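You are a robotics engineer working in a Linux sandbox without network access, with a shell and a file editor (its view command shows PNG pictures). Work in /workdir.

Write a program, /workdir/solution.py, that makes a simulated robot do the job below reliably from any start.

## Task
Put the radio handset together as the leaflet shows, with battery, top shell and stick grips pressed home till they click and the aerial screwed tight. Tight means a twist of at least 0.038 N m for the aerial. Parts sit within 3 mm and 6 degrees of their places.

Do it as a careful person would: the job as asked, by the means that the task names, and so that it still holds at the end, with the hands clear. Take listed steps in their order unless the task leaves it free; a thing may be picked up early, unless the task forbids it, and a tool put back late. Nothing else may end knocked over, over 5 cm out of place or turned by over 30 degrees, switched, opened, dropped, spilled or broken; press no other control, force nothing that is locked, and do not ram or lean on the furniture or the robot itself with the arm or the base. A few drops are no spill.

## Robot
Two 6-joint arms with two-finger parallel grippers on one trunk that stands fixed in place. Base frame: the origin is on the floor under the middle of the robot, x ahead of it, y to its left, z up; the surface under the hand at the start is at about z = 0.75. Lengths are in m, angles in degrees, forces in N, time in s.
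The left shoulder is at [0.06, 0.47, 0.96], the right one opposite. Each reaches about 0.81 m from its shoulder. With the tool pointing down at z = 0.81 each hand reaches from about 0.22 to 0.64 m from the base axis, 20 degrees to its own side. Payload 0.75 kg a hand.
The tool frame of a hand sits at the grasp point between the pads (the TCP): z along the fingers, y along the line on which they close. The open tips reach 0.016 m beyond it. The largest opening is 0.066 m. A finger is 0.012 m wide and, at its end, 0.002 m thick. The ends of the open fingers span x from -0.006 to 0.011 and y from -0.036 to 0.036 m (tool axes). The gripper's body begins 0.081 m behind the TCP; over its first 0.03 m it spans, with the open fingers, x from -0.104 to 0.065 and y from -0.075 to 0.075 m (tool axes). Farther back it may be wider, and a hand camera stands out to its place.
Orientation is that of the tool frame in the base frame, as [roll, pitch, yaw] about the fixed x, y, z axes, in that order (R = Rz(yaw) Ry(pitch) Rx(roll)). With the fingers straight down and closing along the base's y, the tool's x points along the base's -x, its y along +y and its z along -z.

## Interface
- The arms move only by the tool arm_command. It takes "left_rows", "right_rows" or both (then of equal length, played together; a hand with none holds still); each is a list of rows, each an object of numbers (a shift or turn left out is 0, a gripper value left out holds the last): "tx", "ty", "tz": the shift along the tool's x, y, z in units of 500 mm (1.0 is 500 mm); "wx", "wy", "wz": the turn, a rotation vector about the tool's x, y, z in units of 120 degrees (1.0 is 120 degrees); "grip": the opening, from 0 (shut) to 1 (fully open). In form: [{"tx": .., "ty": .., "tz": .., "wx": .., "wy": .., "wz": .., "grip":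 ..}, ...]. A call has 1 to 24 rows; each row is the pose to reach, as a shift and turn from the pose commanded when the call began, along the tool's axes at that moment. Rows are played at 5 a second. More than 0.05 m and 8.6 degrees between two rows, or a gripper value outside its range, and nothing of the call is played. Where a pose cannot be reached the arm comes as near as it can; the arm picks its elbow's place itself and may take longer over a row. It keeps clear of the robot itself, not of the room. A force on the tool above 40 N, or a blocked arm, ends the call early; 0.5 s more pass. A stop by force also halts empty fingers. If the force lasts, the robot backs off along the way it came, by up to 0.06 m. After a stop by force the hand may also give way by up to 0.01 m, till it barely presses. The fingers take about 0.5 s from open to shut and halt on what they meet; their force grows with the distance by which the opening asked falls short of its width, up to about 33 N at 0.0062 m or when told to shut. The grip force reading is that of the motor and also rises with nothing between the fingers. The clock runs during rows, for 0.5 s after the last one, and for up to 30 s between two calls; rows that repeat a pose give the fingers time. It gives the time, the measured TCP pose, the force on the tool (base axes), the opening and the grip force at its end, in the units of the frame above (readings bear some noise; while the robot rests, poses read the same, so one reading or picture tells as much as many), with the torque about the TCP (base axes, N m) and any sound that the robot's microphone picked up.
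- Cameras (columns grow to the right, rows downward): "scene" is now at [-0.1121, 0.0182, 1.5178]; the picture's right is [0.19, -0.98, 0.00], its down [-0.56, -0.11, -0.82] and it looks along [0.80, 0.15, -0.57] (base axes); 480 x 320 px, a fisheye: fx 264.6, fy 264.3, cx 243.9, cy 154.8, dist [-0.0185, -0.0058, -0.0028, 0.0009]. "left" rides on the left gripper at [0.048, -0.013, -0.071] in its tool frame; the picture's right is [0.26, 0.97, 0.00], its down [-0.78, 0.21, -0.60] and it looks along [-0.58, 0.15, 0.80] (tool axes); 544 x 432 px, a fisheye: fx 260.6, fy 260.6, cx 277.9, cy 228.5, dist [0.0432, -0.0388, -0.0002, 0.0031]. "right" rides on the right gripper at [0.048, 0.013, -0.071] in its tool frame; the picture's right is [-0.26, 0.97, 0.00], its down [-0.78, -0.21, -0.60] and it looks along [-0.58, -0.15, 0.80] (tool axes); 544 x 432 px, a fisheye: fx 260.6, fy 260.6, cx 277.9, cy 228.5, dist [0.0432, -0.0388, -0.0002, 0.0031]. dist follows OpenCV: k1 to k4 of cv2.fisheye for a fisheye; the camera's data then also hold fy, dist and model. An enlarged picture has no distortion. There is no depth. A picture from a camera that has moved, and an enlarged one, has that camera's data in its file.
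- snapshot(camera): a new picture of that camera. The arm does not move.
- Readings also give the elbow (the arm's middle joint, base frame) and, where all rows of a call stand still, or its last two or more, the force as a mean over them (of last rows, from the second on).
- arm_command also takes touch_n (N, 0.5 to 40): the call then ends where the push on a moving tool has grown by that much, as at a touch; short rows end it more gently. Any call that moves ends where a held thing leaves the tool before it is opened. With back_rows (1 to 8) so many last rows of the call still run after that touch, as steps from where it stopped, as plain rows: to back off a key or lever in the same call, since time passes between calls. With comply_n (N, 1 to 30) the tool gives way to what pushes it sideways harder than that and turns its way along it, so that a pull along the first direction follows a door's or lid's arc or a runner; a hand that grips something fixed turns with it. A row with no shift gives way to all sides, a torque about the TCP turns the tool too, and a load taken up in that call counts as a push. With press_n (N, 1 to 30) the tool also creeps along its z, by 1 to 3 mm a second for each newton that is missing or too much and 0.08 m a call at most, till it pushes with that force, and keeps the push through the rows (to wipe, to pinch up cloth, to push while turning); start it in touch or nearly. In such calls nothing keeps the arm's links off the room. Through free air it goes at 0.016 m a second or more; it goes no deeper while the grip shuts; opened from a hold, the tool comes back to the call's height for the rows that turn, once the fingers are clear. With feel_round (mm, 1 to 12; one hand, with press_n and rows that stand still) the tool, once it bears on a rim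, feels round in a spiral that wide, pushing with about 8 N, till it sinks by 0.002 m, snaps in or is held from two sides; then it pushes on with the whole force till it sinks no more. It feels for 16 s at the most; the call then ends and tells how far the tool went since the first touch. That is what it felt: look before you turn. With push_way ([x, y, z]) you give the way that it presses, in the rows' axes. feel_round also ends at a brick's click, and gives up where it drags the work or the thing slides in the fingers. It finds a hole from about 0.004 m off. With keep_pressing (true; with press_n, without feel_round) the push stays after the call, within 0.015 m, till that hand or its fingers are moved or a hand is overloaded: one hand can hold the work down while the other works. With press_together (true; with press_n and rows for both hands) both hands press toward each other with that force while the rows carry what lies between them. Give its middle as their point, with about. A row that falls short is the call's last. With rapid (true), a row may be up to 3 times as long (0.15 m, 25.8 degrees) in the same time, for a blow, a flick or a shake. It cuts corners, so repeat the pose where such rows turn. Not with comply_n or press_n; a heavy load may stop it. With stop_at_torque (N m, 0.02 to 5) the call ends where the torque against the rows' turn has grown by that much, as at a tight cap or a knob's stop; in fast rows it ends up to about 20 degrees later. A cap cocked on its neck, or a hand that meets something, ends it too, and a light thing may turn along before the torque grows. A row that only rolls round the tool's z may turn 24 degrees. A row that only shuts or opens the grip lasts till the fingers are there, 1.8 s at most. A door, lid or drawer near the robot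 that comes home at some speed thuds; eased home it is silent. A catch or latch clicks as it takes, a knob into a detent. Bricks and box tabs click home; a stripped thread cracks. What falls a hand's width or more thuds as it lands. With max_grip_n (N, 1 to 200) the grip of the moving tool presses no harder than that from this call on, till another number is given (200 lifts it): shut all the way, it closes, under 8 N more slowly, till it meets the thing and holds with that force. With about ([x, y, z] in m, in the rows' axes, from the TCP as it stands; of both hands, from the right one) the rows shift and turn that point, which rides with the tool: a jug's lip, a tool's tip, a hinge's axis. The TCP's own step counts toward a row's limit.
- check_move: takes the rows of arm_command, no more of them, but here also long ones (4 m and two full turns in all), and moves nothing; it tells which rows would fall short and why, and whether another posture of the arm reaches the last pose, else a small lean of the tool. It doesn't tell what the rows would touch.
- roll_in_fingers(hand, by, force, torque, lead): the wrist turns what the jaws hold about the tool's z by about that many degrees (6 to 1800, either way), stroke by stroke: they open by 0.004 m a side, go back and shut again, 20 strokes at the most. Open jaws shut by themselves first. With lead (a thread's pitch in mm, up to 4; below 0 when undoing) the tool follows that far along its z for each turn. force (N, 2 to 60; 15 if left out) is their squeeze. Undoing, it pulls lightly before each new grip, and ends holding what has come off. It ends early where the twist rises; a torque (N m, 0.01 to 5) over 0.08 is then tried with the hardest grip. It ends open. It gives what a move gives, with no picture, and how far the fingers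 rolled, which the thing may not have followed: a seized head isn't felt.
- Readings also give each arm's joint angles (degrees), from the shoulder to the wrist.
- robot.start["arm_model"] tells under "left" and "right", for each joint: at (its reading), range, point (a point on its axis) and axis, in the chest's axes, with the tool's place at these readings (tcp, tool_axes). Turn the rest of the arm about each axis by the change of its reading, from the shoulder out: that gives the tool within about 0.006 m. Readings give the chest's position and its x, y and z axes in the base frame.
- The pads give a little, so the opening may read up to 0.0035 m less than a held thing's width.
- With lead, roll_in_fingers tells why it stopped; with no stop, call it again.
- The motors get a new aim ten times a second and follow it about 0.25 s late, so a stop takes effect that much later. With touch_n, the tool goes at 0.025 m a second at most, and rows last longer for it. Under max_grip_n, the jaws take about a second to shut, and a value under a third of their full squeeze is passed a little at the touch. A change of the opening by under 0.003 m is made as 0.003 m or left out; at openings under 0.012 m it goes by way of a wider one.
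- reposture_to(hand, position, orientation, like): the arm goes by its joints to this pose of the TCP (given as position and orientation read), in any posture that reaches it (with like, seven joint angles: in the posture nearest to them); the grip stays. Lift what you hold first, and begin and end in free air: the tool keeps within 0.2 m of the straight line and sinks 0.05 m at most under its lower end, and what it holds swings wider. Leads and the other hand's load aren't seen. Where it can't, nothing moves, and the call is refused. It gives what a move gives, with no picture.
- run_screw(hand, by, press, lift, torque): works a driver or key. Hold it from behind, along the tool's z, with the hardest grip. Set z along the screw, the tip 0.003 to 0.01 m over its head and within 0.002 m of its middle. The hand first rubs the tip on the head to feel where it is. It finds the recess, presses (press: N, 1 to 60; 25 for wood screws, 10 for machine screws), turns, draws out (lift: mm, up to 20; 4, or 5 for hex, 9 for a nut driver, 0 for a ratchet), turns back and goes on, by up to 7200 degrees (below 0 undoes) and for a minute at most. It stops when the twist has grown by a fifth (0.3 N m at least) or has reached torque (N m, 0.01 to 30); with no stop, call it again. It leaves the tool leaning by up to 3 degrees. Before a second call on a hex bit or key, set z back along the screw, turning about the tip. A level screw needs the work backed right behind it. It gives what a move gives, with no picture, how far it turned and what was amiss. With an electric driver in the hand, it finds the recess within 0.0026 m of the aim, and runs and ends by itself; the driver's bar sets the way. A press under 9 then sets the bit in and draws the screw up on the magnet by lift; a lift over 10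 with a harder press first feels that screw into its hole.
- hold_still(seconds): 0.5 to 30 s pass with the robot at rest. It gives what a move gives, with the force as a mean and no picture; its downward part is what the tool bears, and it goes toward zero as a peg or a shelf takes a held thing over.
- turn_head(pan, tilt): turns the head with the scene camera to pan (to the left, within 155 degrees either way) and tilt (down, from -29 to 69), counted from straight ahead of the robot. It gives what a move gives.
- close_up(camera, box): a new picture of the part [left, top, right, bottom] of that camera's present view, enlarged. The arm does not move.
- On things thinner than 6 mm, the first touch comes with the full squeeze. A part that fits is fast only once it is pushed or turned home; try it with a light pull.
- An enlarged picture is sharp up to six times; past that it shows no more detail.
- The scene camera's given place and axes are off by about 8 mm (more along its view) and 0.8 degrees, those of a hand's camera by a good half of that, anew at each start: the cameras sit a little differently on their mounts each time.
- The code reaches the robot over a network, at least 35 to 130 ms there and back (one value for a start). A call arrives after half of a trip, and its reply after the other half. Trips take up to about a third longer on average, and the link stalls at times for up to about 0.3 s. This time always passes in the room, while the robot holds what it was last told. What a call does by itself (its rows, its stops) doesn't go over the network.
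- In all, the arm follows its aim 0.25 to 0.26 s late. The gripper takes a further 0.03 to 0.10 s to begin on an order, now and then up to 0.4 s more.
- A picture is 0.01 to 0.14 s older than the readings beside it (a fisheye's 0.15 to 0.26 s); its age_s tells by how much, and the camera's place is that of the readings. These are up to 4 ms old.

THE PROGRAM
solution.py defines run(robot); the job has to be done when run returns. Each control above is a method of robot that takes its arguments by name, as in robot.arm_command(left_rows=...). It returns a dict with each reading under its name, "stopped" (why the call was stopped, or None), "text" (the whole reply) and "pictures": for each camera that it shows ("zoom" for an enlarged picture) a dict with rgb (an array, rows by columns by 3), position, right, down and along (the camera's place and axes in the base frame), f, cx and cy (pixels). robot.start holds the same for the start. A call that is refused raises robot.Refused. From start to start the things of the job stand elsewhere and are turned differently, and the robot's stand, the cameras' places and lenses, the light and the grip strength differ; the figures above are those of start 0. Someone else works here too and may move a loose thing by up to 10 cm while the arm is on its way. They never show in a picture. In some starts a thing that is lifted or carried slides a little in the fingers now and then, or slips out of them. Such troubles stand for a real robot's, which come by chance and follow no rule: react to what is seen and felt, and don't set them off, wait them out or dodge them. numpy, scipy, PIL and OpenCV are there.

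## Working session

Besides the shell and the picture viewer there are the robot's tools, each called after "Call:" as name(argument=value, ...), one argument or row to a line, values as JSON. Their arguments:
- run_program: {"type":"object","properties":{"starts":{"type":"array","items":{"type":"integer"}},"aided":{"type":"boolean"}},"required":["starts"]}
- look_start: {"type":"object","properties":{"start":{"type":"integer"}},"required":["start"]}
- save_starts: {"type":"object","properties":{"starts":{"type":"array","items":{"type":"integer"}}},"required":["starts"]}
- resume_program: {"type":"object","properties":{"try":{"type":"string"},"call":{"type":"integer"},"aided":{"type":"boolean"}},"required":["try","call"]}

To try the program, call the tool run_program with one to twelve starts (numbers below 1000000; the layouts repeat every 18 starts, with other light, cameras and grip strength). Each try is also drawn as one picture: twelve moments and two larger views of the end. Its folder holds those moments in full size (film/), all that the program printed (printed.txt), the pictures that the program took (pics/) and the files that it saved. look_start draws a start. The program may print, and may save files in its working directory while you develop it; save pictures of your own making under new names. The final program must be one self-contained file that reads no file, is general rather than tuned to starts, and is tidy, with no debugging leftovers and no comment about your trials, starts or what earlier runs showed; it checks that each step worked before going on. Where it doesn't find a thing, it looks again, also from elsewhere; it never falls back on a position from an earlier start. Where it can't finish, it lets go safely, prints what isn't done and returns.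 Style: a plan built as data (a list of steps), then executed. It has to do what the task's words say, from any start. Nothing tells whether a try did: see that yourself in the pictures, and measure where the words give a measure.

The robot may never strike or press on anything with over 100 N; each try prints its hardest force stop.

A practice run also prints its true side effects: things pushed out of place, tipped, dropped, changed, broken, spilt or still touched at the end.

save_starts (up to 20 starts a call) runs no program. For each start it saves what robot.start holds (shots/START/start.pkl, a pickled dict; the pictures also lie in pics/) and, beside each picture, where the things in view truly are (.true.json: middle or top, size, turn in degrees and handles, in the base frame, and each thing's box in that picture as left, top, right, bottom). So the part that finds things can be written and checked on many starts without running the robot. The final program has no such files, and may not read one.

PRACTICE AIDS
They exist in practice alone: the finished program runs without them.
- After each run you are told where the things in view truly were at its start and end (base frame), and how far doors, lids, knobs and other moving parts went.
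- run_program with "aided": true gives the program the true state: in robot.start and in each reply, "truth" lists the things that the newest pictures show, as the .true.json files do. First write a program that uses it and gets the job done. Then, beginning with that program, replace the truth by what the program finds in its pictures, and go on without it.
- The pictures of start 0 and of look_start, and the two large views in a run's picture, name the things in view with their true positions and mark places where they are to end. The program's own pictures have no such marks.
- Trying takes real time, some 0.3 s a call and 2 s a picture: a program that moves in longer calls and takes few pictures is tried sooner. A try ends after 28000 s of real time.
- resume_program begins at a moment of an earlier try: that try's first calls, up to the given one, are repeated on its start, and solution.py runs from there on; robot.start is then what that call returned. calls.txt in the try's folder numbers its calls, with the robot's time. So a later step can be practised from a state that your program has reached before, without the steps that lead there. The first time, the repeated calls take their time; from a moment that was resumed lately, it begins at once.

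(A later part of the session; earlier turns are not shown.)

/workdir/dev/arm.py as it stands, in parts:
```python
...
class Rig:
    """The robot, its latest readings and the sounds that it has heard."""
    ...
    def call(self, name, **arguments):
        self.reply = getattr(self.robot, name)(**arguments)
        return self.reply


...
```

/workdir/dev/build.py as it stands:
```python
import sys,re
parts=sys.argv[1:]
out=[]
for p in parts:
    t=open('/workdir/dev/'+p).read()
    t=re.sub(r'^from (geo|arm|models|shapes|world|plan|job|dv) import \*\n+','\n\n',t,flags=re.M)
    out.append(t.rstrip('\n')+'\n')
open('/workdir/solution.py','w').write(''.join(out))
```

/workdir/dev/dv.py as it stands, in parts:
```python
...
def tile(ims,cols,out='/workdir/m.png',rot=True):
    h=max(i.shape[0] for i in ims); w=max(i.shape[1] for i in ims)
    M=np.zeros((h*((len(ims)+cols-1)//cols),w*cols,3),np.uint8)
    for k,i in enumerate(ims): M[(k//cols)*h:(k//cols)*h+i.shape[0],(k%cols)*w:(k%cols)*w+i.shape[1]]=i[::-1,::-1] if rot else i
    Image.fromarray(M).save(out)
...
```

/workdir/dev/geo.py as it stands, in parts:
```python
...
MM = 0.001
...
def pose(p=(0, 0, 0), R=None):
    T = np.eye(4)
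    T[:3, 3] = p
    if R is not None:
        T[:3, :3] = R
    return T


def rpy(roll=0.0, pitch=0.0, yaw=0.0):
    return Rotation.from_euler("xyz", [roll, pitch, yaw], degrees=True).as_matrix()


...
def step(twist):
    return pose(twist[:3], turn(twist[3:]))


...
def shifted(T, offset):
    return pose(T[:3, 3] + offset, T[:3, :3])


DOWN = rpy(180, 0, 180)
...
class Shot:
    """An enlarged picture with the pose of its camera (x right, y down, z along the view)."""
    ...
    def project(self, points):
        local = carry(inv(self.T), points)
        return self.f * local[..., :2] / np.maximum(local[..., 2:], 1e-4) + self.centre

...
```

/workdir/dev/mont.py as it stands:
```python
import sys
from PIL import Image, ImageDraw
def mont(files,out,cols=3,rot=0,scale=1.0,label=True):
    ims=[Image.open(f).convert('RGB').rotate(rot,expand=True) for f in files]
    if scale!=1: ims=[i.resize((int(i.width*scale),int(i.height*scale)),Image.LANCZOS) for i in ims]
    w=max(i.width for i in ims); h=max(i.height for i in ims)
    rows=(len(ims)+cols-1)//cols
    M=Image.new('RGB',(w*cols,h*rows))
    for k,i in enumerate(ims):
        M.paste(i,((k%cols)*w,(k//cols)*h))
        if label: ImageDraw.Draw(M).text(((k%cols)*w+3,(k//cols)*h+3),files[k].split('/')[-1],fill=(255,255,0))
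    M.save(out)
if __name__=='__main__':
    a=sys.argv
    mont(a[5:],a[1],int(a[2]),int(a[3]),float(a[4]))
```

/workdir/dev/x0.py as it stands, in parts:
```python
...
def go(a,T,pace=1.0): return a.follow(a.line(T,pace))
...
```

```bash
cd /workdir/dev; cat > e4.py <<'EOF'
def run(robot):
    rig=Rig(robot); L,R=rig.arms
    go(R,pose([0.27,-0.44,1.05],DOWN)); T=pose([0.36,0.06,0.90],rpy(0,0,-45)@DOWN)
    go(L,shifted(T,[0,0,0.03])); go(L,T)
    def rows(*ds): return [dict(zip(('tx','ty','tz','wx','wy','wz'),map(float,np.r_[np.array(d[:3])/500,np.array(d[3:])/120]))) for d in ds]
    def show(tag):
        r=rig.reply; print('%-8s'%tag,r['time'],(np.array(r['left_position'])*1e3).round(1),r['left_orientation'],r.get('left_mean force'),r['left_wrist_force'],r['left_ft_torque'])
    Z=[0]*6
    for k in range(6): rig.call('arm_command',left_rows=rows(*[Z]*6)); show('zero')
    for k in range(8): rig.call('arm_command',left_rows=rows(*[[0,0,0.01*(-1)**k,0,0,0]]*6)); show('z.01')
    for k in range(8): rig.call('arm_command',left_rows=rows(*[[0,0,0.3*(-1)**k,0,0,0]]*6)); show('z.3')
    for k in range(8): rig.call('arm_command',left_rows=rows(*[[0,0,1.5*(-1)**k,0,0,0]]*6)); show('z1.5')
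    for k in range(8): rig.call('arm_command',left_rows=rows([0,0,3,0,0,0],*[Z]*6)); show('z3back')
    for k in range(5): rig.call('hold_still',seconds=1.2); show('hold')
    for k in range(8): rig.call('arm_command',left_rows=rows(*[[0,0,0,0,0,3*(-1)**k]]*6)); show('roll3')
    for k in range(12): rig.call('arm_command',left_rows=rows(*[[0,0,20*(-1)**k,0,0,0]]*6)); show('z20')
    for k in range(12): rig.call('arm_command',left_rows=rows(*[[0,0,20*(-1)**k*min(1,i/10),0,0,0] for i in range(1,14)])); show('z20slow')
    for k in range(12): rig.call('arm_command',left_rows=rows(*[[0,0,20*(-1)**k,0,0,0]]*4),touch_n=30); show('z20touch')
EOF
python3 build.py geo.py arm.py x0.py e4.py
```

```text
(no output)
```

Call:
run_program(
  starts=[1],
)

```text
start 1: the program ran to its end; ended at 182 s after 90 calls; force stops 0; side effects: none; picture: runs/013_start1/film.png
truly, at the start (base frame, m): circuit board middle [0.4, 0.17, 0.786], turned -90.0 degrees; lamp button middle [0.501, 0.084, 0.756], turned 88.0 degrees; block battery middle [0.305, 0.21, 0.773], turned 31.0 degrees; top shell middle [0.407, -0.226, 0.771], turned -75.0 degrees; stick grip middle [0.245, 0.173, 0.773], turned -68.0 degrees; stick grip middle [0.269, -0.134, 0.773], turned -164.0 degrees; aerial middle [0.325, -0.222, 0.822], turned -90.0 degrees; lower shell middle [0.365, 0.0, 0.781], turned -90.0 degrees; handset job board middle [0.355, 0.0, 0.761], turned -90.0 degrees; radio handset leaflet middle [0.612, 0.369, 0.883], turned -91.0 degrees; artificial plant middle [0.583, -0.066, 0.781], turned -129.0 degrees; plush flower middle [0.592, -0.199, 0.768]; striped plush pig middle [0.684, -0.201, 0.776]; plush puppy middle [0.74, -0.069, 0.768]
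truly, at the end (base frame, m): circuit board middle [0.4, 0.17, 0.786], turned -90.0 degrees; lamp button middle [0.501, 0.084, 0.756], turned 88.0 degrees; block battery middle [0.305, 0.21, 0.773], turned 31.0 degrees; top shell middle [0.407, -0.226, 0.771], turned -75.0 degrees; stick grip middle [0.245, 0.173, 0.773], turned -68.0 degrees; stick grip middle [0.269, -0.134, 0.773], turned -164.0 degrees; aerial middle [0.325, -0.222, 0.822], turned -90.0 degrees; lower shell middle [0.365, 0.0, 0.781], turned -90.0 degrees; handset job board middle [0.355, 0.0, 0.761], turned -90.0 degrees; artificial plant middle [0.583, -0.066, 0.781], turned -129.0 degrees; plush flower middle [0.592, -0.199, 0.768]; radio handset leaflet middle [0.612, 0.369, 0.883], turned -91.0 degrees; plush puppy middle [0.74, -0.069, 0.768]; striped plush pig middle [0.684, -0.201, 0.776]
low  130.3 [362.4  58.3 889.5] [-179.8, 1.2, 135.1] [1.07, -1.03, 3.92] [1.5, -1.4, 4.6] [0.1, 0.03, -0.04]
z20slow  133.5 [359.6  62.1 893.7] [179.9, -0.5, 135.1] [-0.34, 1.09, -4.45] [0.2, -1.2, -4.0] [-0.04, -0.07, -0.03]
z20slow  136.6 [361.9  59.1 888.1] [-179.8, 1.1, 135.1] [1.15, -2.11, 3.28] [1.1, -1.7, 3.5] [0.1, 0.05, 0.03]
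z20slow  139.8 [359.4  62.  894.1] [179.9, -0.5, 135.1] [-1.47, 2.51, -4.3] [-1.3, 1.7, -4.8] [-0.09, -0.11, -0.06]
z20slow  143.0 [361.9  59.  888.7] [-179.8, 1.1, 135.1] [0.1, 0.07, 3.2] [-1.0, 0.9, 3.4] [0.1, 0.02, -0.02]
z20slow  146.1 [359.5  62.1 894. ] [179.9, -0.5, 135.1] [-1.45, 2.52, -4.56] [-1.8, 2.0, -4.2] [-0.13, -0.08, -0.03]
z20slow  149.3 [362.   58.8 888.1] [-179.8, 1.2, 135.1] [0.4, -0.5, 3.75] [0.5, -0.2, 3.5] [0.11, 0.06, -0.05]
z20slow  152.4 [359.   63.  892.8] [179.9, -0.7, 135.1] [-0.71, 1.06, -5.52] [-1.0, 0.5, -5.9] [-0.1, -0.09, -0.04]
z20slow  155.6 [361.5  59.4 888.5] [-179.8, 1.0, 135.1] [0.25, -0.42, 2.74] [-0.4, -0.4, 2.9] [0.13, 0.07, -0.01]
z20slow  158.7 [359.7  61.7 895.2] [179.9, -0.5, 135.1] [-0.54, 0.9, -4.14] [0.9, -0.3, -3.1] [0.0, -0.03, -0.03]
z20touch 160.7 [362.   58.7 889.2] [-179.8, 1.2, 135.1] [1.6, -1.34, 3.42] [1.1, -1.1, 3.0] [0.11, 0.05, -0.05]
z20touch 162.6 [358.5  63.6 892.2] [179.9, -0.7, 135.1] [-0.77, 0.5, -4.8] [-0.7, 0.7, -5.4] [-0.06, -0.12, -0.05]
z20touch 164.6 [362.3  58.4 888.9] [-179.8, 1.2, 135.1] [0.66, -1.42, 3.64] [1.3, -1.5, 3.5] [0.12, 0.06, 0.03]
z20touch 166.5 [359.6  61.9 894.5] [179.9, -0.5, 135.1] [-1.55, 2.04, -4.37] [-1.0, 1.5, -4.8] [-0.07, -0.1, 0.05]
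z20touch 168.5 [362.6  58.2 888.8] [-179.8, 1.2, 135.1] [0.73, -1.29, 3.53] [0.1, -0.9, 3.8] [0.13, 0.13, 0.01]
z20touch 170.4 [359.4  62.6 893.2] [179.9, -0.7, 135.2] [-0.72, 0.24, -5.05] [-0.3, 1.1, -4.4] [-0.11, -0.07, 0.07]
z20touch 172.4 [363.   57.9 889.3] [-179.8, 1.2, 135.2] [0.9, -1.16, 3.84] [0.9, -0.7, 3.5] [0.09, 0.11, -0.03]
z20touch 174.3 [358.7  63.4 891.2] [179.9, -0.9, 135.2] [0.21, -0.42, -5.41] [-0.1, -1.1, -5.4] [-0.07, -0.07, 0.0]
z20touch 176.3 [361.7  59.5 886.6] [-179.8, 1.0, 135.2] [2.32, -3.79, 3.0] [3.0, -4.0, 3.1] [0.13, 0.08, 0.03]
z20touch 178.2 [358.9  63.3 891.9] [179.9, -0.8, 135.2] [-0.45, -0.04, -5.12] [-0.1, -0.6, -5.3] [-0.09, -0.05, 0.05]
z20touch 180.2 [362.1  58.9 888. ] [-179.8, 1.1, 135.2] [1.8, -2.32, 3.25] [1.9, -2.4, 4.1] [0.14, 0.09, -0.03]
z20touch 182.1 [358.8  63.6 891.1] [179.9, -0.8, 135.2] [0.75, -0.54, -5.26] [1.0, -1.5, -5.1] [-0.09, -0.1, -0.01]
```

```bash
cd /workdir; cat $(ls -d runs/*_start1 | tail -1)/printed.txt
```

```text
zero     10.6 [360.   61.5 900.6] [179.8, -0.1, 135.2] [-5.36, 7.11, -1.92] [-4.8, 7.3, -2.5] [-0.1, -0.01, -0.02]
zero     12.4 [360.1  61.3 900.8] [179.8, 0.0, 135.2] [-4.87, 6.49, -1.74] [-4.2, 5.9, -1.3] [-0.1, -0.01, 0.01]
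zero     14.1 [360.3  61.  900.7] [179.8, 0.0, 135.2] [-4.1, 5.66, -1.43] [-3.9, 4.4, -2.9] [-0.09, -0.02, -0.03]
zero     15.9 [360.4  60.9 900.8] [179.8, 0.0, 135.2] [-3.57, 5.33, -1.29] [-3.2, 5.1, -1.5] [-0.11, -0.02, -0.01]
zero     17.6 [360.4  60.2 901.1] [179.9, 0.2, 135.2] [-0.11, -0.63, 0.02] [0.3, -0.8, -0.1] [0.11, 0.0, 0.07]
zero     19.4 [360.5  60.2 901.1] [179.9, 0.2, 135.2] [0.31, -1.33, 0.09] [0.8, -1.6, 0.5] [0.11, 0.0, 0.04]
z.01     21.1 [360.5  60.2 901.1] [179.9, 0.2, 135.2] [0.62, -1.09, 0.27] [0.0, -1.9, -0.7] [0.11, -0.02, 0.05]
z.01     22.9 [360.5  60.2 901.1] [179.9, 0.2, 135.2] [0.32, -0.98, 0.13] [-0.4, -1.6, -0.1] [0.08, 0.0, 0.07]
z.01     24.6 [360.5  60.2 901.1] [179.9, 0.2, 135.2] [0.56, -0.88, -0.05] [0.0, -1.1, 0.3] [0.08, 0.0, 0.05]
z.01     26.4 [360.6  60.3 901.1] [179.9, 0.2, 135.2] [0.21, -0.76, 0.15] [0.5, -0.6, 0.7] [0.09, 0.02, 0.03]
z.01     28.1 [360.6  60.3 901.1] [179.9, 0.2, 135.2] [0.18, -0.87, -0.02] [1.1, -1.3, -1.2] [0.06, -0.02, 0.05]
z.01     29.9 [360.6  60.3 901.1] [179.9, 0.2, 135.2] [0.06, -0.77, 0.15] [-0.5, -1.1, -0.2] [0.07, 0.03, 0.03]
z.01     31.6 [360.6  60.3 901.1] [179.9, 0.2, 135.2] [-0.02, -0.5, -0.15] [0.7, -1.3, 0.2] [0.05, 0.03, 0.04]
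z.01     33.4 [360.6  60.3 901.1] [179.9, 0.2, 135.2] [0.28, -0.76, 0.15] [0.6, 0.4, -0.3] [0.03, 0.0, 0.07]
z.3      35.1 [360.6  60.3 901.1] [180.0, 0.2, 135.2] [0.3, -0.78, 0.14] [0.4, -0.7, -0.6] [0.07, 0.02, 0.09]
z.3      36.9 [360.6  60.3 901.1] [180.0, 0.2, 135.2] [1.69, -1.96, 0.21] [1.2, -2.9, -0.1] [0.07, 0.0, -0.01]
z.3      38.6 [360.6  60.3 901.1] [180.0, 0.2, 135.2] [1.53, -1.98, 0.28] [1.8, -2.4, 0.6] [0.06, 0.03, 0.0]
z.3      40.4 [360.6  60.4 901.1] [180.0, 0.2, 135.2] [1.34, -2.04, 0.18] [2.0, -0.9, 0.5] [0.07, 0.01, 0.02]
z.3      42.1 [360.5  60.4 901. ] [180.0, 0.2, 135.2] [1.38, -1.49, 0.14] [1.2, -0.7, 0.0] [0.07, -0.03, 0.01]
z.3      43.9 [360.5  60.4 901.1] [180.0, 0.2, 135.2] [0.87, -1.03, -0.58] [1.1, 0.0, -0.1] [-0.07, -0.05, -0.01]
z.3      45.6 [360.4  60.5 901.2] [180.0, 0.2, 135.2] [-1.48, 1.61, -1.2] [-1.6, 2.1, -1.4] [-0.08, -0.12, 0.02]
z.3      47.4 [360.5  60.5 901.3] [180.0, 0.2, 135.2] [-1.84, 2.13, -1.13] [-1.9, 3.1, -1.3] [-0.04, -0.07, 0.02]
z1.5     49.1 [360.7  60.2 901.3] [180.0, 0.3, 135.2] [0.31, -0.7, 0.7] [0.7, -1.2, 0.9] [0.11, 0.04, 0.07]
z1.5     50.9 [360.5  60.4 901.3] [180.0, 0.2, 135.2] [-0.03, 0.15, -0.71] [-1.5, 0.1, -0.7] [-0.1, -0.09, 0.0]
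z1.5     52.6 [360.7  60.2 901.3] [180.0, 0.3, 135.2] [-0.12, -0.15, 0.69] [0.1, -0.5, 0.1] [0.11, 0.06, 0.06]
z1.5     54.4 [360.6  60.3 901.3] [180.0, 0.3, 135.2] [3.05, -4.26, 0.27] [3.8, -5.1, 0.4] [-0.04, -0.05, 0.04]
z1.5     56.1 [360.7  60.3 901.4] [180.0, 0.3, 135.2] [-1.76, 2.28, -0.57] [-1.6, 1.1, 0.2] [-0.06, -0.05, 0.05]
z1.5     57.9 [360.6  60.4 901.3] [180.0, 0.2, 135.2] [3.18, -4.84, 0.03] [2.9, -4.9, -0.1] [0.01, -0.05, 0.03]
z1.5     59.6 [360.9  60.1 901.2] [180.0, 0.4, 135.2] [2.43, -4.14, 1.32] [2.6, -3.4, 1.3] [0.09, 0.05, 0.05]
z1.5     61.4 [360.7  60.4 901.2] [180.0, 0.3, 135.2] [1.9, -3.02, -0.26] [2.2, -3.1, -0.8] [-0.14, -0.08, 0.05]
z3back   63.4 [360.4  60.8 901.1] [-180.0, 0.1, 135.2] [-1.89, 2.82, -1.11] [-2.3, 3.4, -1.7] [-0.1, -0.06, 0.03]
z3back   65.3 [360.6  60.6 901.2] [-180.0, 0.2, 135.2] [0.15, -0.25, -0.85] [-0.2, -0.2, -0.7] [-0.12, -0.09, 0.0]
z3back   67.2 [360.6  60.5 901.2] [-180.0, 0.2, 135.2] [0.44, -0.79, -0.65] [1.0, -0.3, -0.4] [-0.12, -0.12, -0.01]
z3back   69.2 [360.7  60.3 901.3] [-180.0, 0.3, 135.2] [-1.96, 2.0, -0.55] [-1.8, 1.9, -1.7] [-0.1, -0.11, 0.01]
z3back   71.2 [360.4  60.8 901.4] [-180.0, 0.1, 135.2] [-3.15, 4.21, -1.19] [-3.5, 3.8, -1.5] [-0.09, -0.11, 0.02]
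z3back   73.1 [360.6  60.6 901.5] [-180.0, 0.2, 135.2] [-0.74, 0.31, -0.89] [-0.9, 0.9, 0.2] [-0.09, -0.08, 0.04]
z3back   75.1 [360.4  60.9 901.6] [-180.0, 0.1, 135.2] [-1.44, 1.76, -0.94] [-0.4, 0.3, -1.6] [-0.01, -0.01, 0.07]
z3back   77.0 [361.3  60.3 901.7] [180.0, 0.4, 135.2] [0.95, -1.14, -0.44] [-0.3, -1.2, 0.2] [-0.09, -0.1, -0.01]
hold     78.8 [361.2  60.3 901.7] [180.0, 0.4, 135.2] [0.83, -1.23, -0.23] [-0.3, -1.1, -1.2] [-0.07, -0.07, -0.02]
hold     80.5 [361.2  60.3 901.7] [180.0, 0.3, 135.2] [0.85, -0.63, -0.08] [0.8, -0.9, -0.8] [-0.12, -0.06, 0.03]
hold     82.3 [361.2  60.3 901.7] [180.0, 0.3, 135.2] [0.61, -0.81, -0.39] [0.0, -0.5, 0.0] [-0.06, -0.11, 0.0]
hold     84.0 [361.1  60.4 901.7] [180.0, 0.3, 135.2] [0.49, -0.82, -0.14] [0.2, -0.4, -0.5] [-0.05, -0.06, 0.01]
hold     85.8 [361.1  60.4 901.7] [180.0, 0.3, 135.2] [0.32, -0.83, -0.35] [0.3, -0.7, -0.1] [-0.07, -0.06, 0.03]
roll3    87.5 [361.3  59.9 901.6] [180.0, 0.5, 132.5] [3.42, -5.05, 0.87] [4.6, -7.3, 0.7] [0.15, 0.02, 0.12]
roll3    89.2 [361.6  60.3 901.6] [179.9, 0.5, 134.8] [1.92, -1.78, -0.18] [1.6, -2.9, 0.0] [-0.11, -0.03, -0.1]
roll3    91.0 [361.7  60.6 901.5] [179.8, 0.4, 132.8] [1.61, -1.59, 0.08] [1.1, -1.3, 0.4] [-0.13, 0.01, 0.15]
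roll3    92.8 [360.1  61.9 901.4] [179.8, -0.1, 135.1] [-3.43, 5.35, -1.75] [-5.0, 6.7, -2.1] [-0.06, -0.12, -0.09]
roll3    94.5 [360.7  61.3 901.3] [179.8, 0.1, 132.5] [-1.0, 1.29, -0.97] [1.0, -0.9, -1.1] [0.09, -0.01, 0.08]
roll3    96.2 [360.8  61.  901.4] [179.9, 0.2, 135.0] [1.17, -0.34, -0.22] [1.9, -1.7, -0.6] [0.13, 0.01, -0.16]
roll3    98.0 [360.5  60.8 901.4] [-180.0, 0.2, 132.7] [0.8, -0.92, -0.03] [1.5, -0.7, -0.7] [0.15, 0.01, 0.09]
roll3    99.8 [360.7  60.5 901.8] [-180.0, 0.3, 134.9] [-1.23, 1.89, -0.19] [-0.7, 1.9, -0.7] [0.11, 0.02, -0.11]
z20      101.5 [362.4  57.6 888.5] [-179.9, 1.2, 135.0] [1.01, -0.86, 3.67] [0.4, 0.4, 4.1] [0.11, 0.03, -0.14]
z20      103.4 [359.4  62.3 892.3] [179.8, -0.7, 135.0] [-0.68, 0.97, -4.94] [0.3, 0.6, -5.3] [-0.03, -0.11, -0.1]
z20      105.1 [362.2  58.4 887.6] [-179.9, 1.1, 135.0] [2.0, -2.2, 2.77] [1.2, -2.0, 3.1] [0.11, 0.02, -0.09]
z20      106.9 [359.2  62.  892.1] [179.8, -0.7, 135.0] [-0.63, 0.58, -4.82] [-0.1, -0.2, -4.6] [-0.07, -0.12, -0.03]
z20      108.7 [361.8  58.5 886.9] [-179.9, 1.1, 135.0] [1.76, -2.81, 3.1] [1.8, -2.2, 3.0] [0.15, 0.06, -0.08]
z20      110.4 [358.1  63.6 890.8] [179.8, -0.8, 135.0] [0.21, -0.09, -5.04] [0.1, -0.5, -5.3] [-0.07, -0.08, -0.05]
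z20      112.1 [361.3  59.3 887.3] [-179.9, 1.0, 135.0] [2.5, -3.23, 2.93] [1.4, -2.1, 2.9] [0.14, 0.03, -0.06]
z20      113.9 [358.3  63.4 892.9] [179.8, -0.8, 135.1] [-0.19, -0.15, -4.96] [-0.2, 0.1, -5.9] [-0.07, -0.12, 0.01]
z20      115.6 [361.8  58.8 889.1] [-179.8, 1.2, 135.1] [0.87, -1.93, 3.32] [0.9, -1.2, 4.1] [0.12, 0.04, 0.01]
z20      117.4 [358.9  62.7 893.5] [179.9, -0.6, 135.1] [-1.43, 1.26, -4.69] [-1.0, 0.5, -5.2] [-0.07, -0.14, 0.0]
z20      119.2 [362.1  58.4 889.1] [-179.8, 1.2, 135.1] [1.11, -1.89, 3.36] [0.5, -1.7, 4.3] [0.12, 0.06, 0.04]
z20      120.9 [358.8  63.  892.7] [179.9, -0.7, 135.1] [-0.94, 1.0, -4.63] [0.2, 0.5, -5.6] [-0.1, -0.09, -0.02]
z20slow  124.0 [361.8  59.3 887.8] [-179.8, 1.2, 135.1] [1.87, -1.69, 3.49] [1.4, -1.6, 3.3] [0.11, 0.05, -0.06]
z20slow  127.2 [358.8  63.2 892.7] [179.9, -0.6, 135.1] [0.61, -1.13, -4.69] [1.4, -2.2, -4.8] [-0.06, -0.08, -0.01]
z20slow  130.3 [362.4  58.3 889.5] [-179.8, 1.2, 135.1] [1.07, -1.03, 3.92] [1.5, -1.4, 4.6] [0.1, 0.03, -0.04]
z20slow  133.5 [359.6  62.1 893.7] [179.9, -0.5, 135.1] [-0.34, 1.09, -4.45] [0.2, -1.2, -4.0] [-0.04, -0.07, -0.03]
z20slow  136.6 [361.9  59.1 888.1] [-179.8, 1.1, 135.1] [1.15, -2.11, 3.28] [1.1, -1.7, 3.5] [0.1, 0.05, 0.03]
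z20slow  139.8 [359.4  62.  894.1] [179.9, -0.5, 135.1] [-1.47, 2.51, -4.3] [-1.3, 1.7, -4.8] [-0.09, -0.11, -0.06]
z20slow  143.0 [361.9  59.  888.7] [-179.8, 1.1, 135.1] [0.1, 0.07, 3.2] [-1.0, 0.9, 3.4] [0.1, 0.02, -0.02]
z20slow  146.1 [359.5  62.1 894. ] [179.9, -0.5, 135.1] [-1.45, 2.52, -4.56] [-1.8, 2.0, -4.2] [-0.13, -0.08, -0.03]
z20slow  149.3 [362.   58.8 888.1] [-179.8, 1.2, 135.1] [0.4, -0.5, 3.75] [0.5, -0.2, 3.5] [0.11, 0.06, -0.05]
z20slow  152.4 [359.   63.  892.8] [179.9, -0.7, 135.1] [-0.71, 1.06, -5.52] [-1.0, 0.5, -5.9] [-0.1, -0.09, -0.04]
z20slow  155.6 [361.5  59.4 888.5] [-179.8, 1.0, 135.1] [0.25, -0.42, 2.74] [-0.4, -0.4, 2.9] [0.13, 0.07, -0.01]
z20slow  158.7 [359.7  61.7 895.2] [179.9, -0.5, 135.1] [-0.54, 0.9, -4.14] [0.9, -0.3, -3.1] [0.0, -0.03, -0.03]
z20touch 160.7 [362.   58.7 889.2] [-179.8, 1.2, 135.1] [1.6, -1.34, 3.42] [1.1, -1.1, 3.0] [0.11, 0.05, -0.05]
z20touch 162.6 [358.5  63.6 892.2] [179.9, -0.7, 135.1] [-0.77, 0.5, -4.8] [-0.7, 0.7, -5.4] [-0.06, -0.12, -0.05]
z20touch 164.6 [362.3  58.4 888.9] [-179.8, 1.2, 135.1] [0.66, -1.42, 3.64] [1.3, -1.5, 3.5] [0.12, 0.06, 0.03]
z20touch 166.5 [359.6  61.9 894.5] [179.9, -0.5, 135.1] [-1.55, 2.04, -4.37] [-1.0, 1.5, -4.8] [-0.07, -0.1, 0.05]
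z20touch 168.5 [362.6  58.2 888.8] [-179.8, 1.2, 135.1] [0.73, -1.29, 3.53] [0.1, -0.9, 3.8] [0.13, 0.13, 0.01]
z20touch 170.4 [359.4  62.6 893.2] [179.9, -0.7, 135.2] [-0.72, 0.24, -5.05] [-0.3, 1.1, -4.4] [-0.11, -0.07, 0.07]
z20touch 172.4 [363.   57.9 889.3] [-179.8, 1.2, 135.2] [0.9, -1.16, 3.84] [0.9, -0.7, 3.5] [0.09, 0.11, -0.03]
z20touch 174.3 [358.7  63.4 891.2] [179.9, -0.9, 135.2] [0.21, -0.42, -5.41] [-0.1, -1.1, -5.4] [-0.07, -0.07, 0.0]
z20touch 176.3 [361.7  59.5 886.6] [-179.8, 1.0, 135.2] [2.32, -3.79, 3.0] [3.0, -4.0, 3.1] [0.13, 0.08, 0.03]
z20touch 178.2 [358.9  63.3 891.9] [179.9, -0.8, 135.2] [-0.45, -0.04, -5.12] [-0.1, -0.6, -5.3] [-0.09, -0.05, 0.05]
z20touch 180.2 [362.1  58.9 888. ] [-179.8, 1.1, 135.2] [1.8, -2.32, 3.25] [1.9, -2.4, 4.1] [0.14, 0.09, -0.03]
z20touch 182.1 [358.8  63.6 891.1] [179.9, -0.8, 135.2] [0.75, -0.54, -5.26] [1.0, -1.5, -5.1] [-0.09, -0.1, -0.01]
```

```bash
cd /workdir; ls runs/012_start3/pics | grep zoom.png | wc -l; python3 dev/mont.py m.png 5 180 0.65 $(ls runs/012_start3/pics/*zoom.png | head -15); python3 dev/mont.py m2.png 2 0 1.5 $(ls runs/012_start3/pics/*zoom.png | tail -4)
```

```text
32
```

View /workdir/m.png

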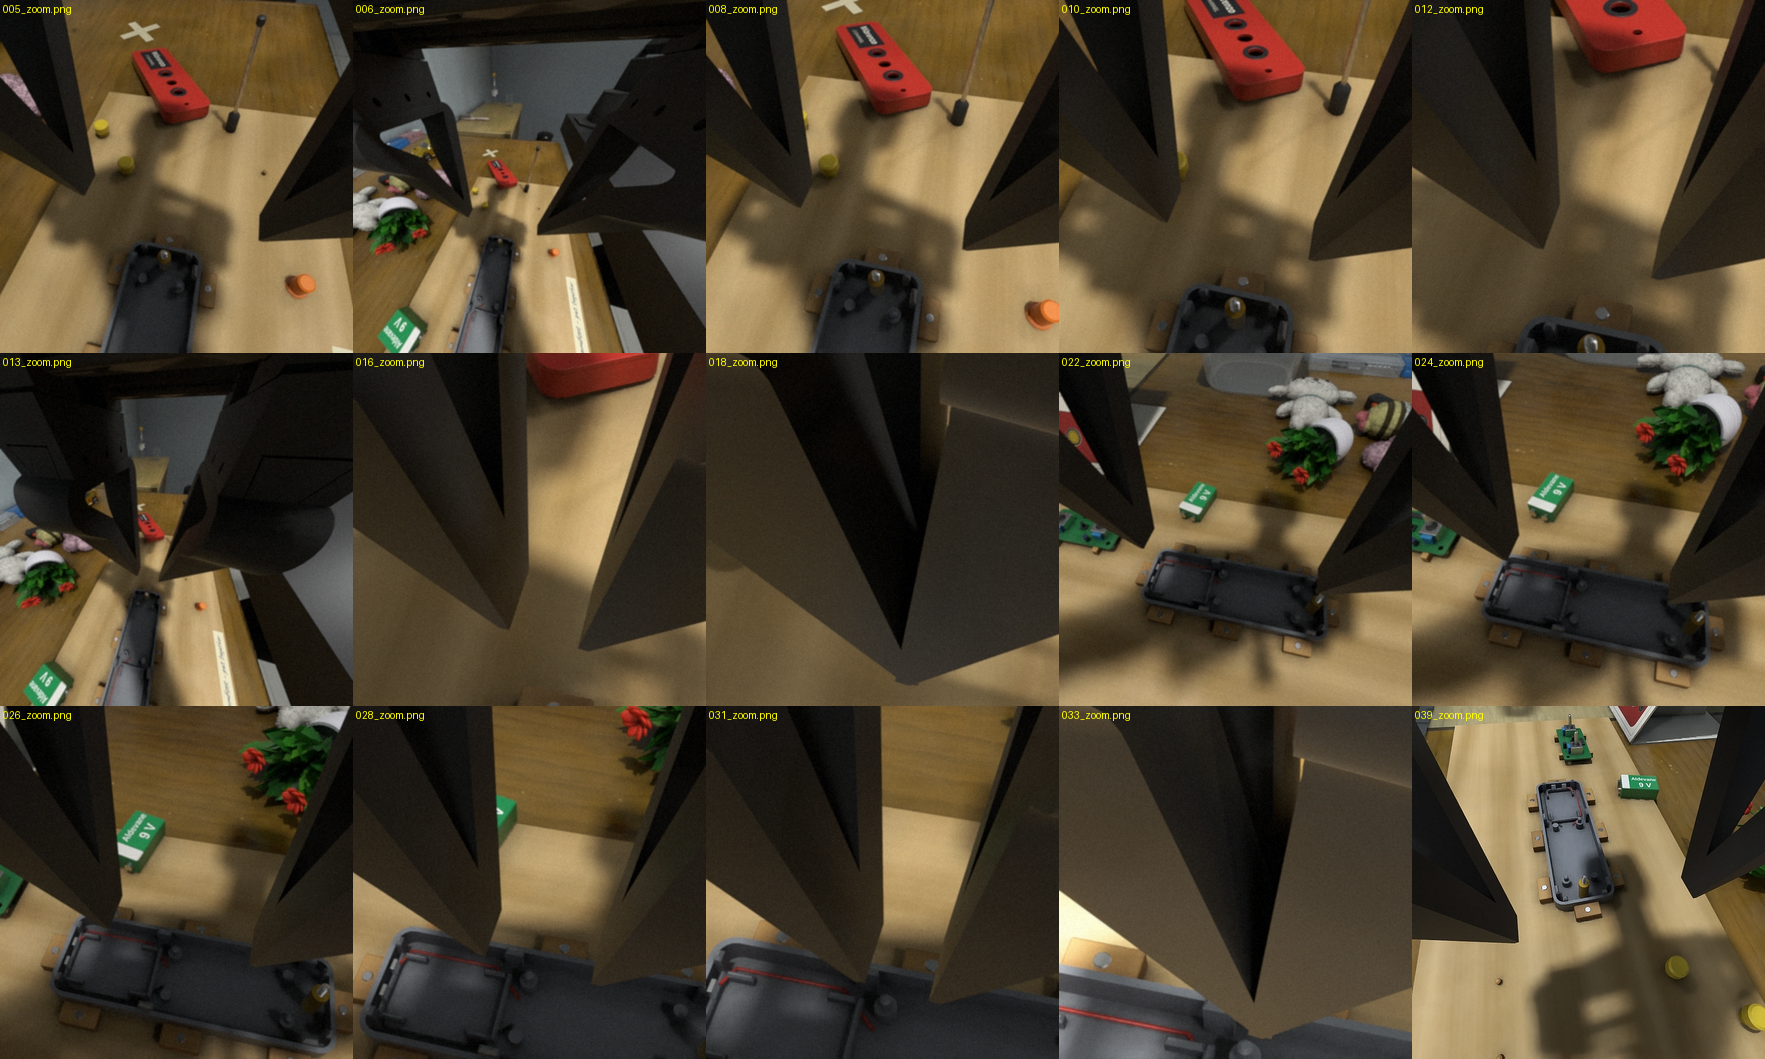

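View /workdir/m2.png

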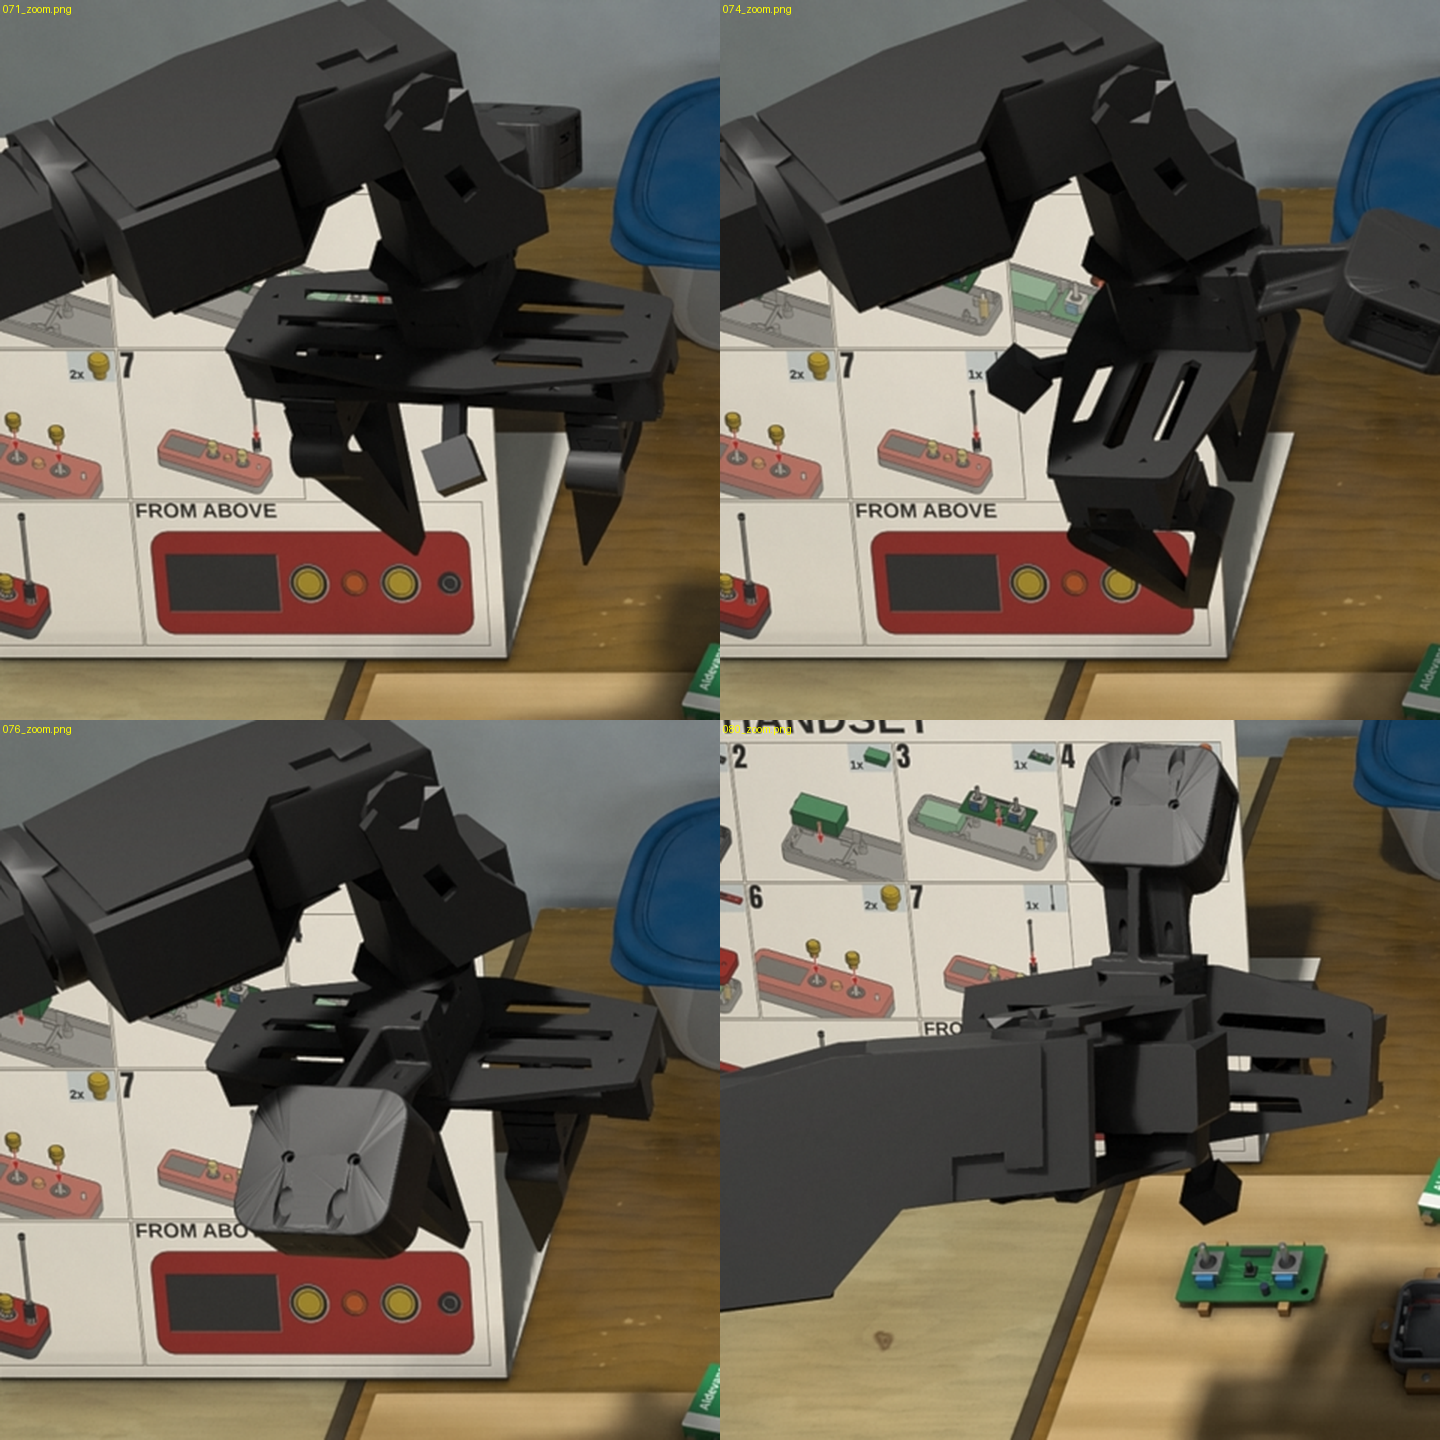

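```bash
cd /workdir/dev; cat >> dv.py <<'EOF'
def mkshot(e,T=None):
    s=e['shot']; return Shot(dict(rgb=s['rgb'],f=s['f'],cx=s['cx'],cy=s['cy']),s['T'] if T is None else T)
def bright(rgb,g=0.45,k=1): return cv2.resize((255*(rgb/255.)**g).astype(np.uint8),None,fx=k,fy=k,interpolation=cv2.INTER_CUBIC)
def gridded(img,k,stepp=50):
    img=img.copy()
    for v in range(0,int(img.shape[0]/k),stepp):
        c=int((v+0.5)*k); img[c,::5]=(0,255,255); img[::5,c]=(0,255,255); cv2.putText(img,str(v),(c+2,12),0,0.4,(255,255,0)); cv2.putText(img,str(v),(2,c-2),0,0.4,(255,255,0))
    return img
EOF
python3 -c "
from dv import *
L=pickle.load(open('../runs/012_start3/log.pkl','rb'))['log']
for i,e in enumerate(L): print(i,e['side'],e['tag'],e['r'][e['side']+'_width'],round(e['shot']['f']),end=' | ')
tile([gridded(bright(L[i]['shot']['rgb'],0.45,1.6),1.6) for i in (0,4,1,5)],2,rot=False)
"
```

```text
0 left fing 0.066 376 | 1 left fingwide 0.066 148 | 2 left fing 0.0501 462 | 3 left fing 0.035 579 | 4 left fing 0.02 777 | 5 left fingwide 0.02 148 | 6 left fing 0.01 1001 | 7 left fing 0.0 1385 | 8 left fing 0.0657 376 | 9 left fing 0.0497 462 | 10 left fing 0.0347 579 | 11 left fing 0.0198 777 | 12 left fing 0.0094 1001 | 13 left fing 0.0 1385 | 14 right fing 0.066 368 | 15 right fingwide 0.066 155 | 16 right fing 0.0501 452 | 17 right fing 0.035 568 | 18 right fing 0.02 760 | 19 right fingwide 0.02 155 | 20 right fing 0.01 981 | 21 right fing 0.0 1351 | 22 right fing 0.066 368 | 23 right fing 0.0501 452 | 24 right fing 0.035 568 | 25 right fing 0.02 760 | 26 right fing 0.01 981 | 27 right fing 0.0 1351 | 28 left body 0.066 1111 | 29 left body 0.066 1111 | 30 left body 0.03 1111 | 31 left body 0.03 1005 | 
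```

View /workdir/m.png

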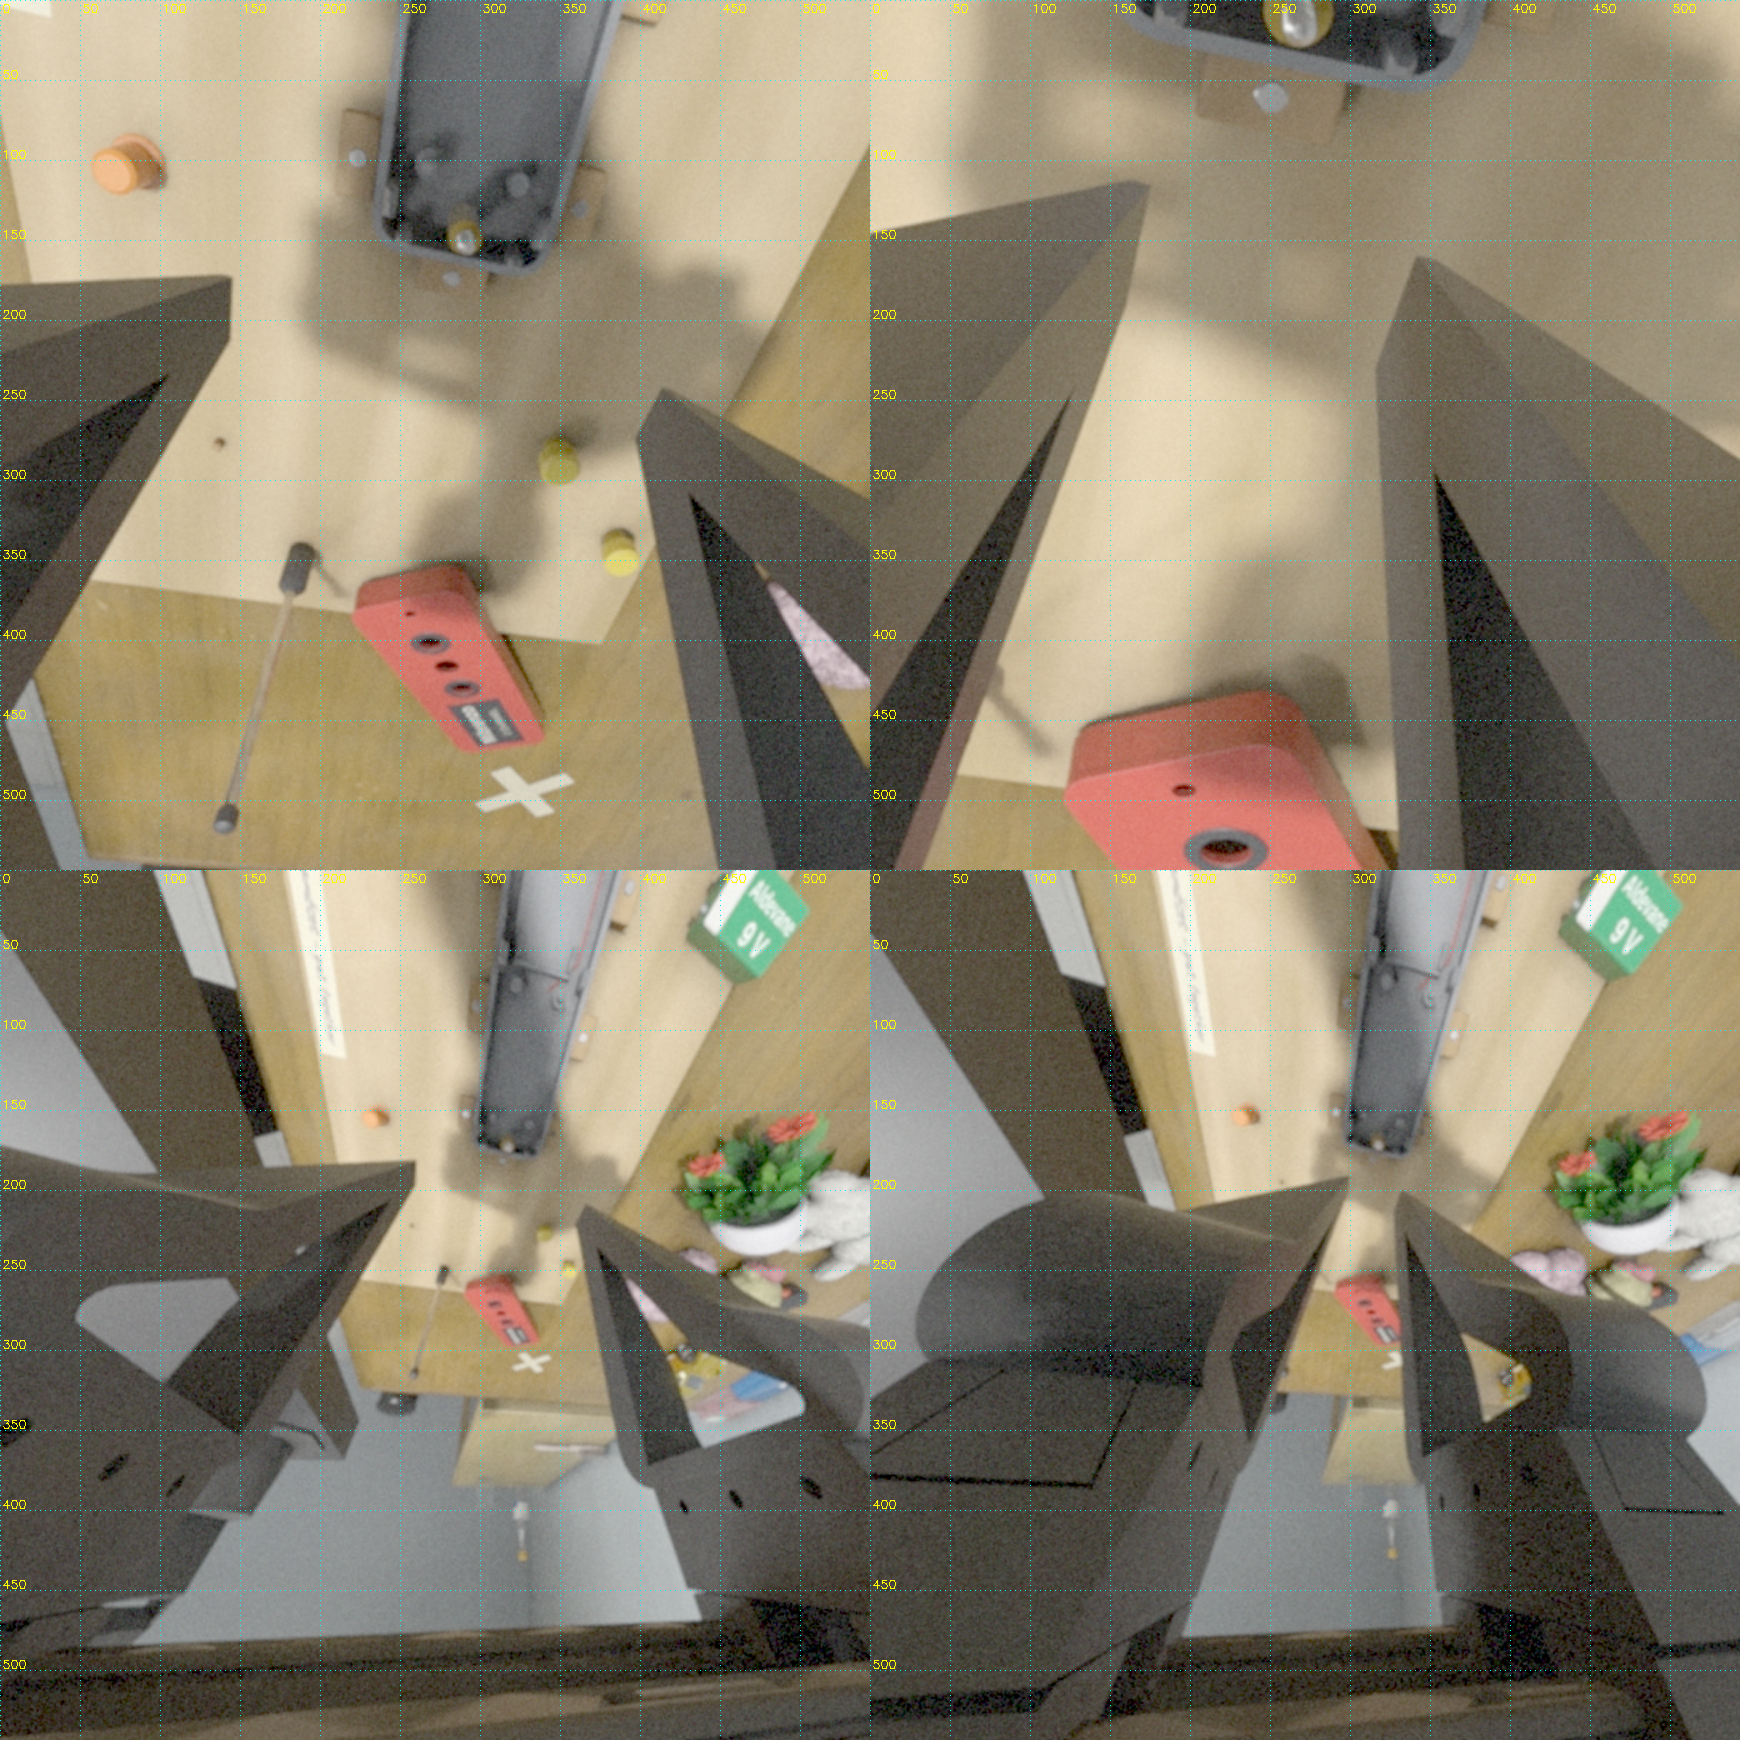

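```bash
cd /workdir/dev; cat > t13.py <<'EOF'
from dv import *
from scipy.optimize import least_squares
L=pickle.load(open('../runs/012_start3/log.pkl','rb'))['log']
M=L[0]['mount']
# corners: (log index, finger sign, name, pixel)
obs=[(0,-1,'A',(144,173.5)),(0,-1,'B',(143,212)),(0,-1,'W',(104,235)),(0,1,'A',(412,242)),(0,1,'B',(397,273)),(0,1,'W',(430,308)),
(4,-1,'A',(174.5,116)),(4,-1,'B',(160,188)),(4,-1,'W',(124,248)),(4,1,'A',(342,159)),(4,1,'B',(316,230)),(4,1,'W',(353,295)),(4,-1,'O',(163,112)),(4,1,'O',(351,161)),(0,-1,'O',(140,171.5)),(0,1,'O',(414,242.5))]
names=['A','B','W','O']
def res(x):
    P=dict(zip(names,x[6:].reshape(-1,3))); out=[]
    for i,s,n,px in obs:
        sh=mkshot(L[i],M@step(x[:6])); h=L[i]['r']['left_width']/2
        p=P[n]*MM*(1,s,1)+(0,s*h,0); out+=list(sh.project(p)-px)
    return np.r_[out,x[:3]/0.005,x[3:6]/0.008,(P['B'][0]+6)*3,(P['B'][2]-16)*3]
r=least_squares(res,np.r_[np.zeros(6),[6,0,16,-6,0,16,0,0,0,6,2,16]],x_scale=np.r_[[1e-3]*6,[1]*12])
print(r.fun.round(1)); print(r.x[:6]); print(r.x[6:].reshape(-1,3)); print(M@step(r.x[:6]))
EOF
python3 t13.py
```

```text
[ 0.9 -0.5 -0.1 -0.3  0.7 -0.1  1.2 -0.5  0.2 -0.5 -0.6  0.3 -0.5  0.4 -0.8  2.3  0.8 -2.2 -0.5  0.1  0.1 -2.1  0.4  2.5 -0.8  0.6 -1.  -0.4  0.5 -0.1  1.7 -0.7  0.
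  0.9  1.8 -0.2  0.7 -0.9  0.1 -0.1]
[ 0.      0.0046  0.0088 -0.0014  0.0056 -0.0075]
[[ 3.3763  0.022  16.6899]
 [-5.9619 -0.1501 15.9808]
 [-3.2003  1.9842 -1.4655]
 [ 2.8197  1.4212 18.1553]]
[[ 0.2654 -0.7738 -0.5752  0.0402]
 [ 0.9641  0.2125  0.159  -0.0099]
 [-0.0008 -0.5968  0.8024 -0.0667]
 [ 0.      0.      0.      1.    ]]
```

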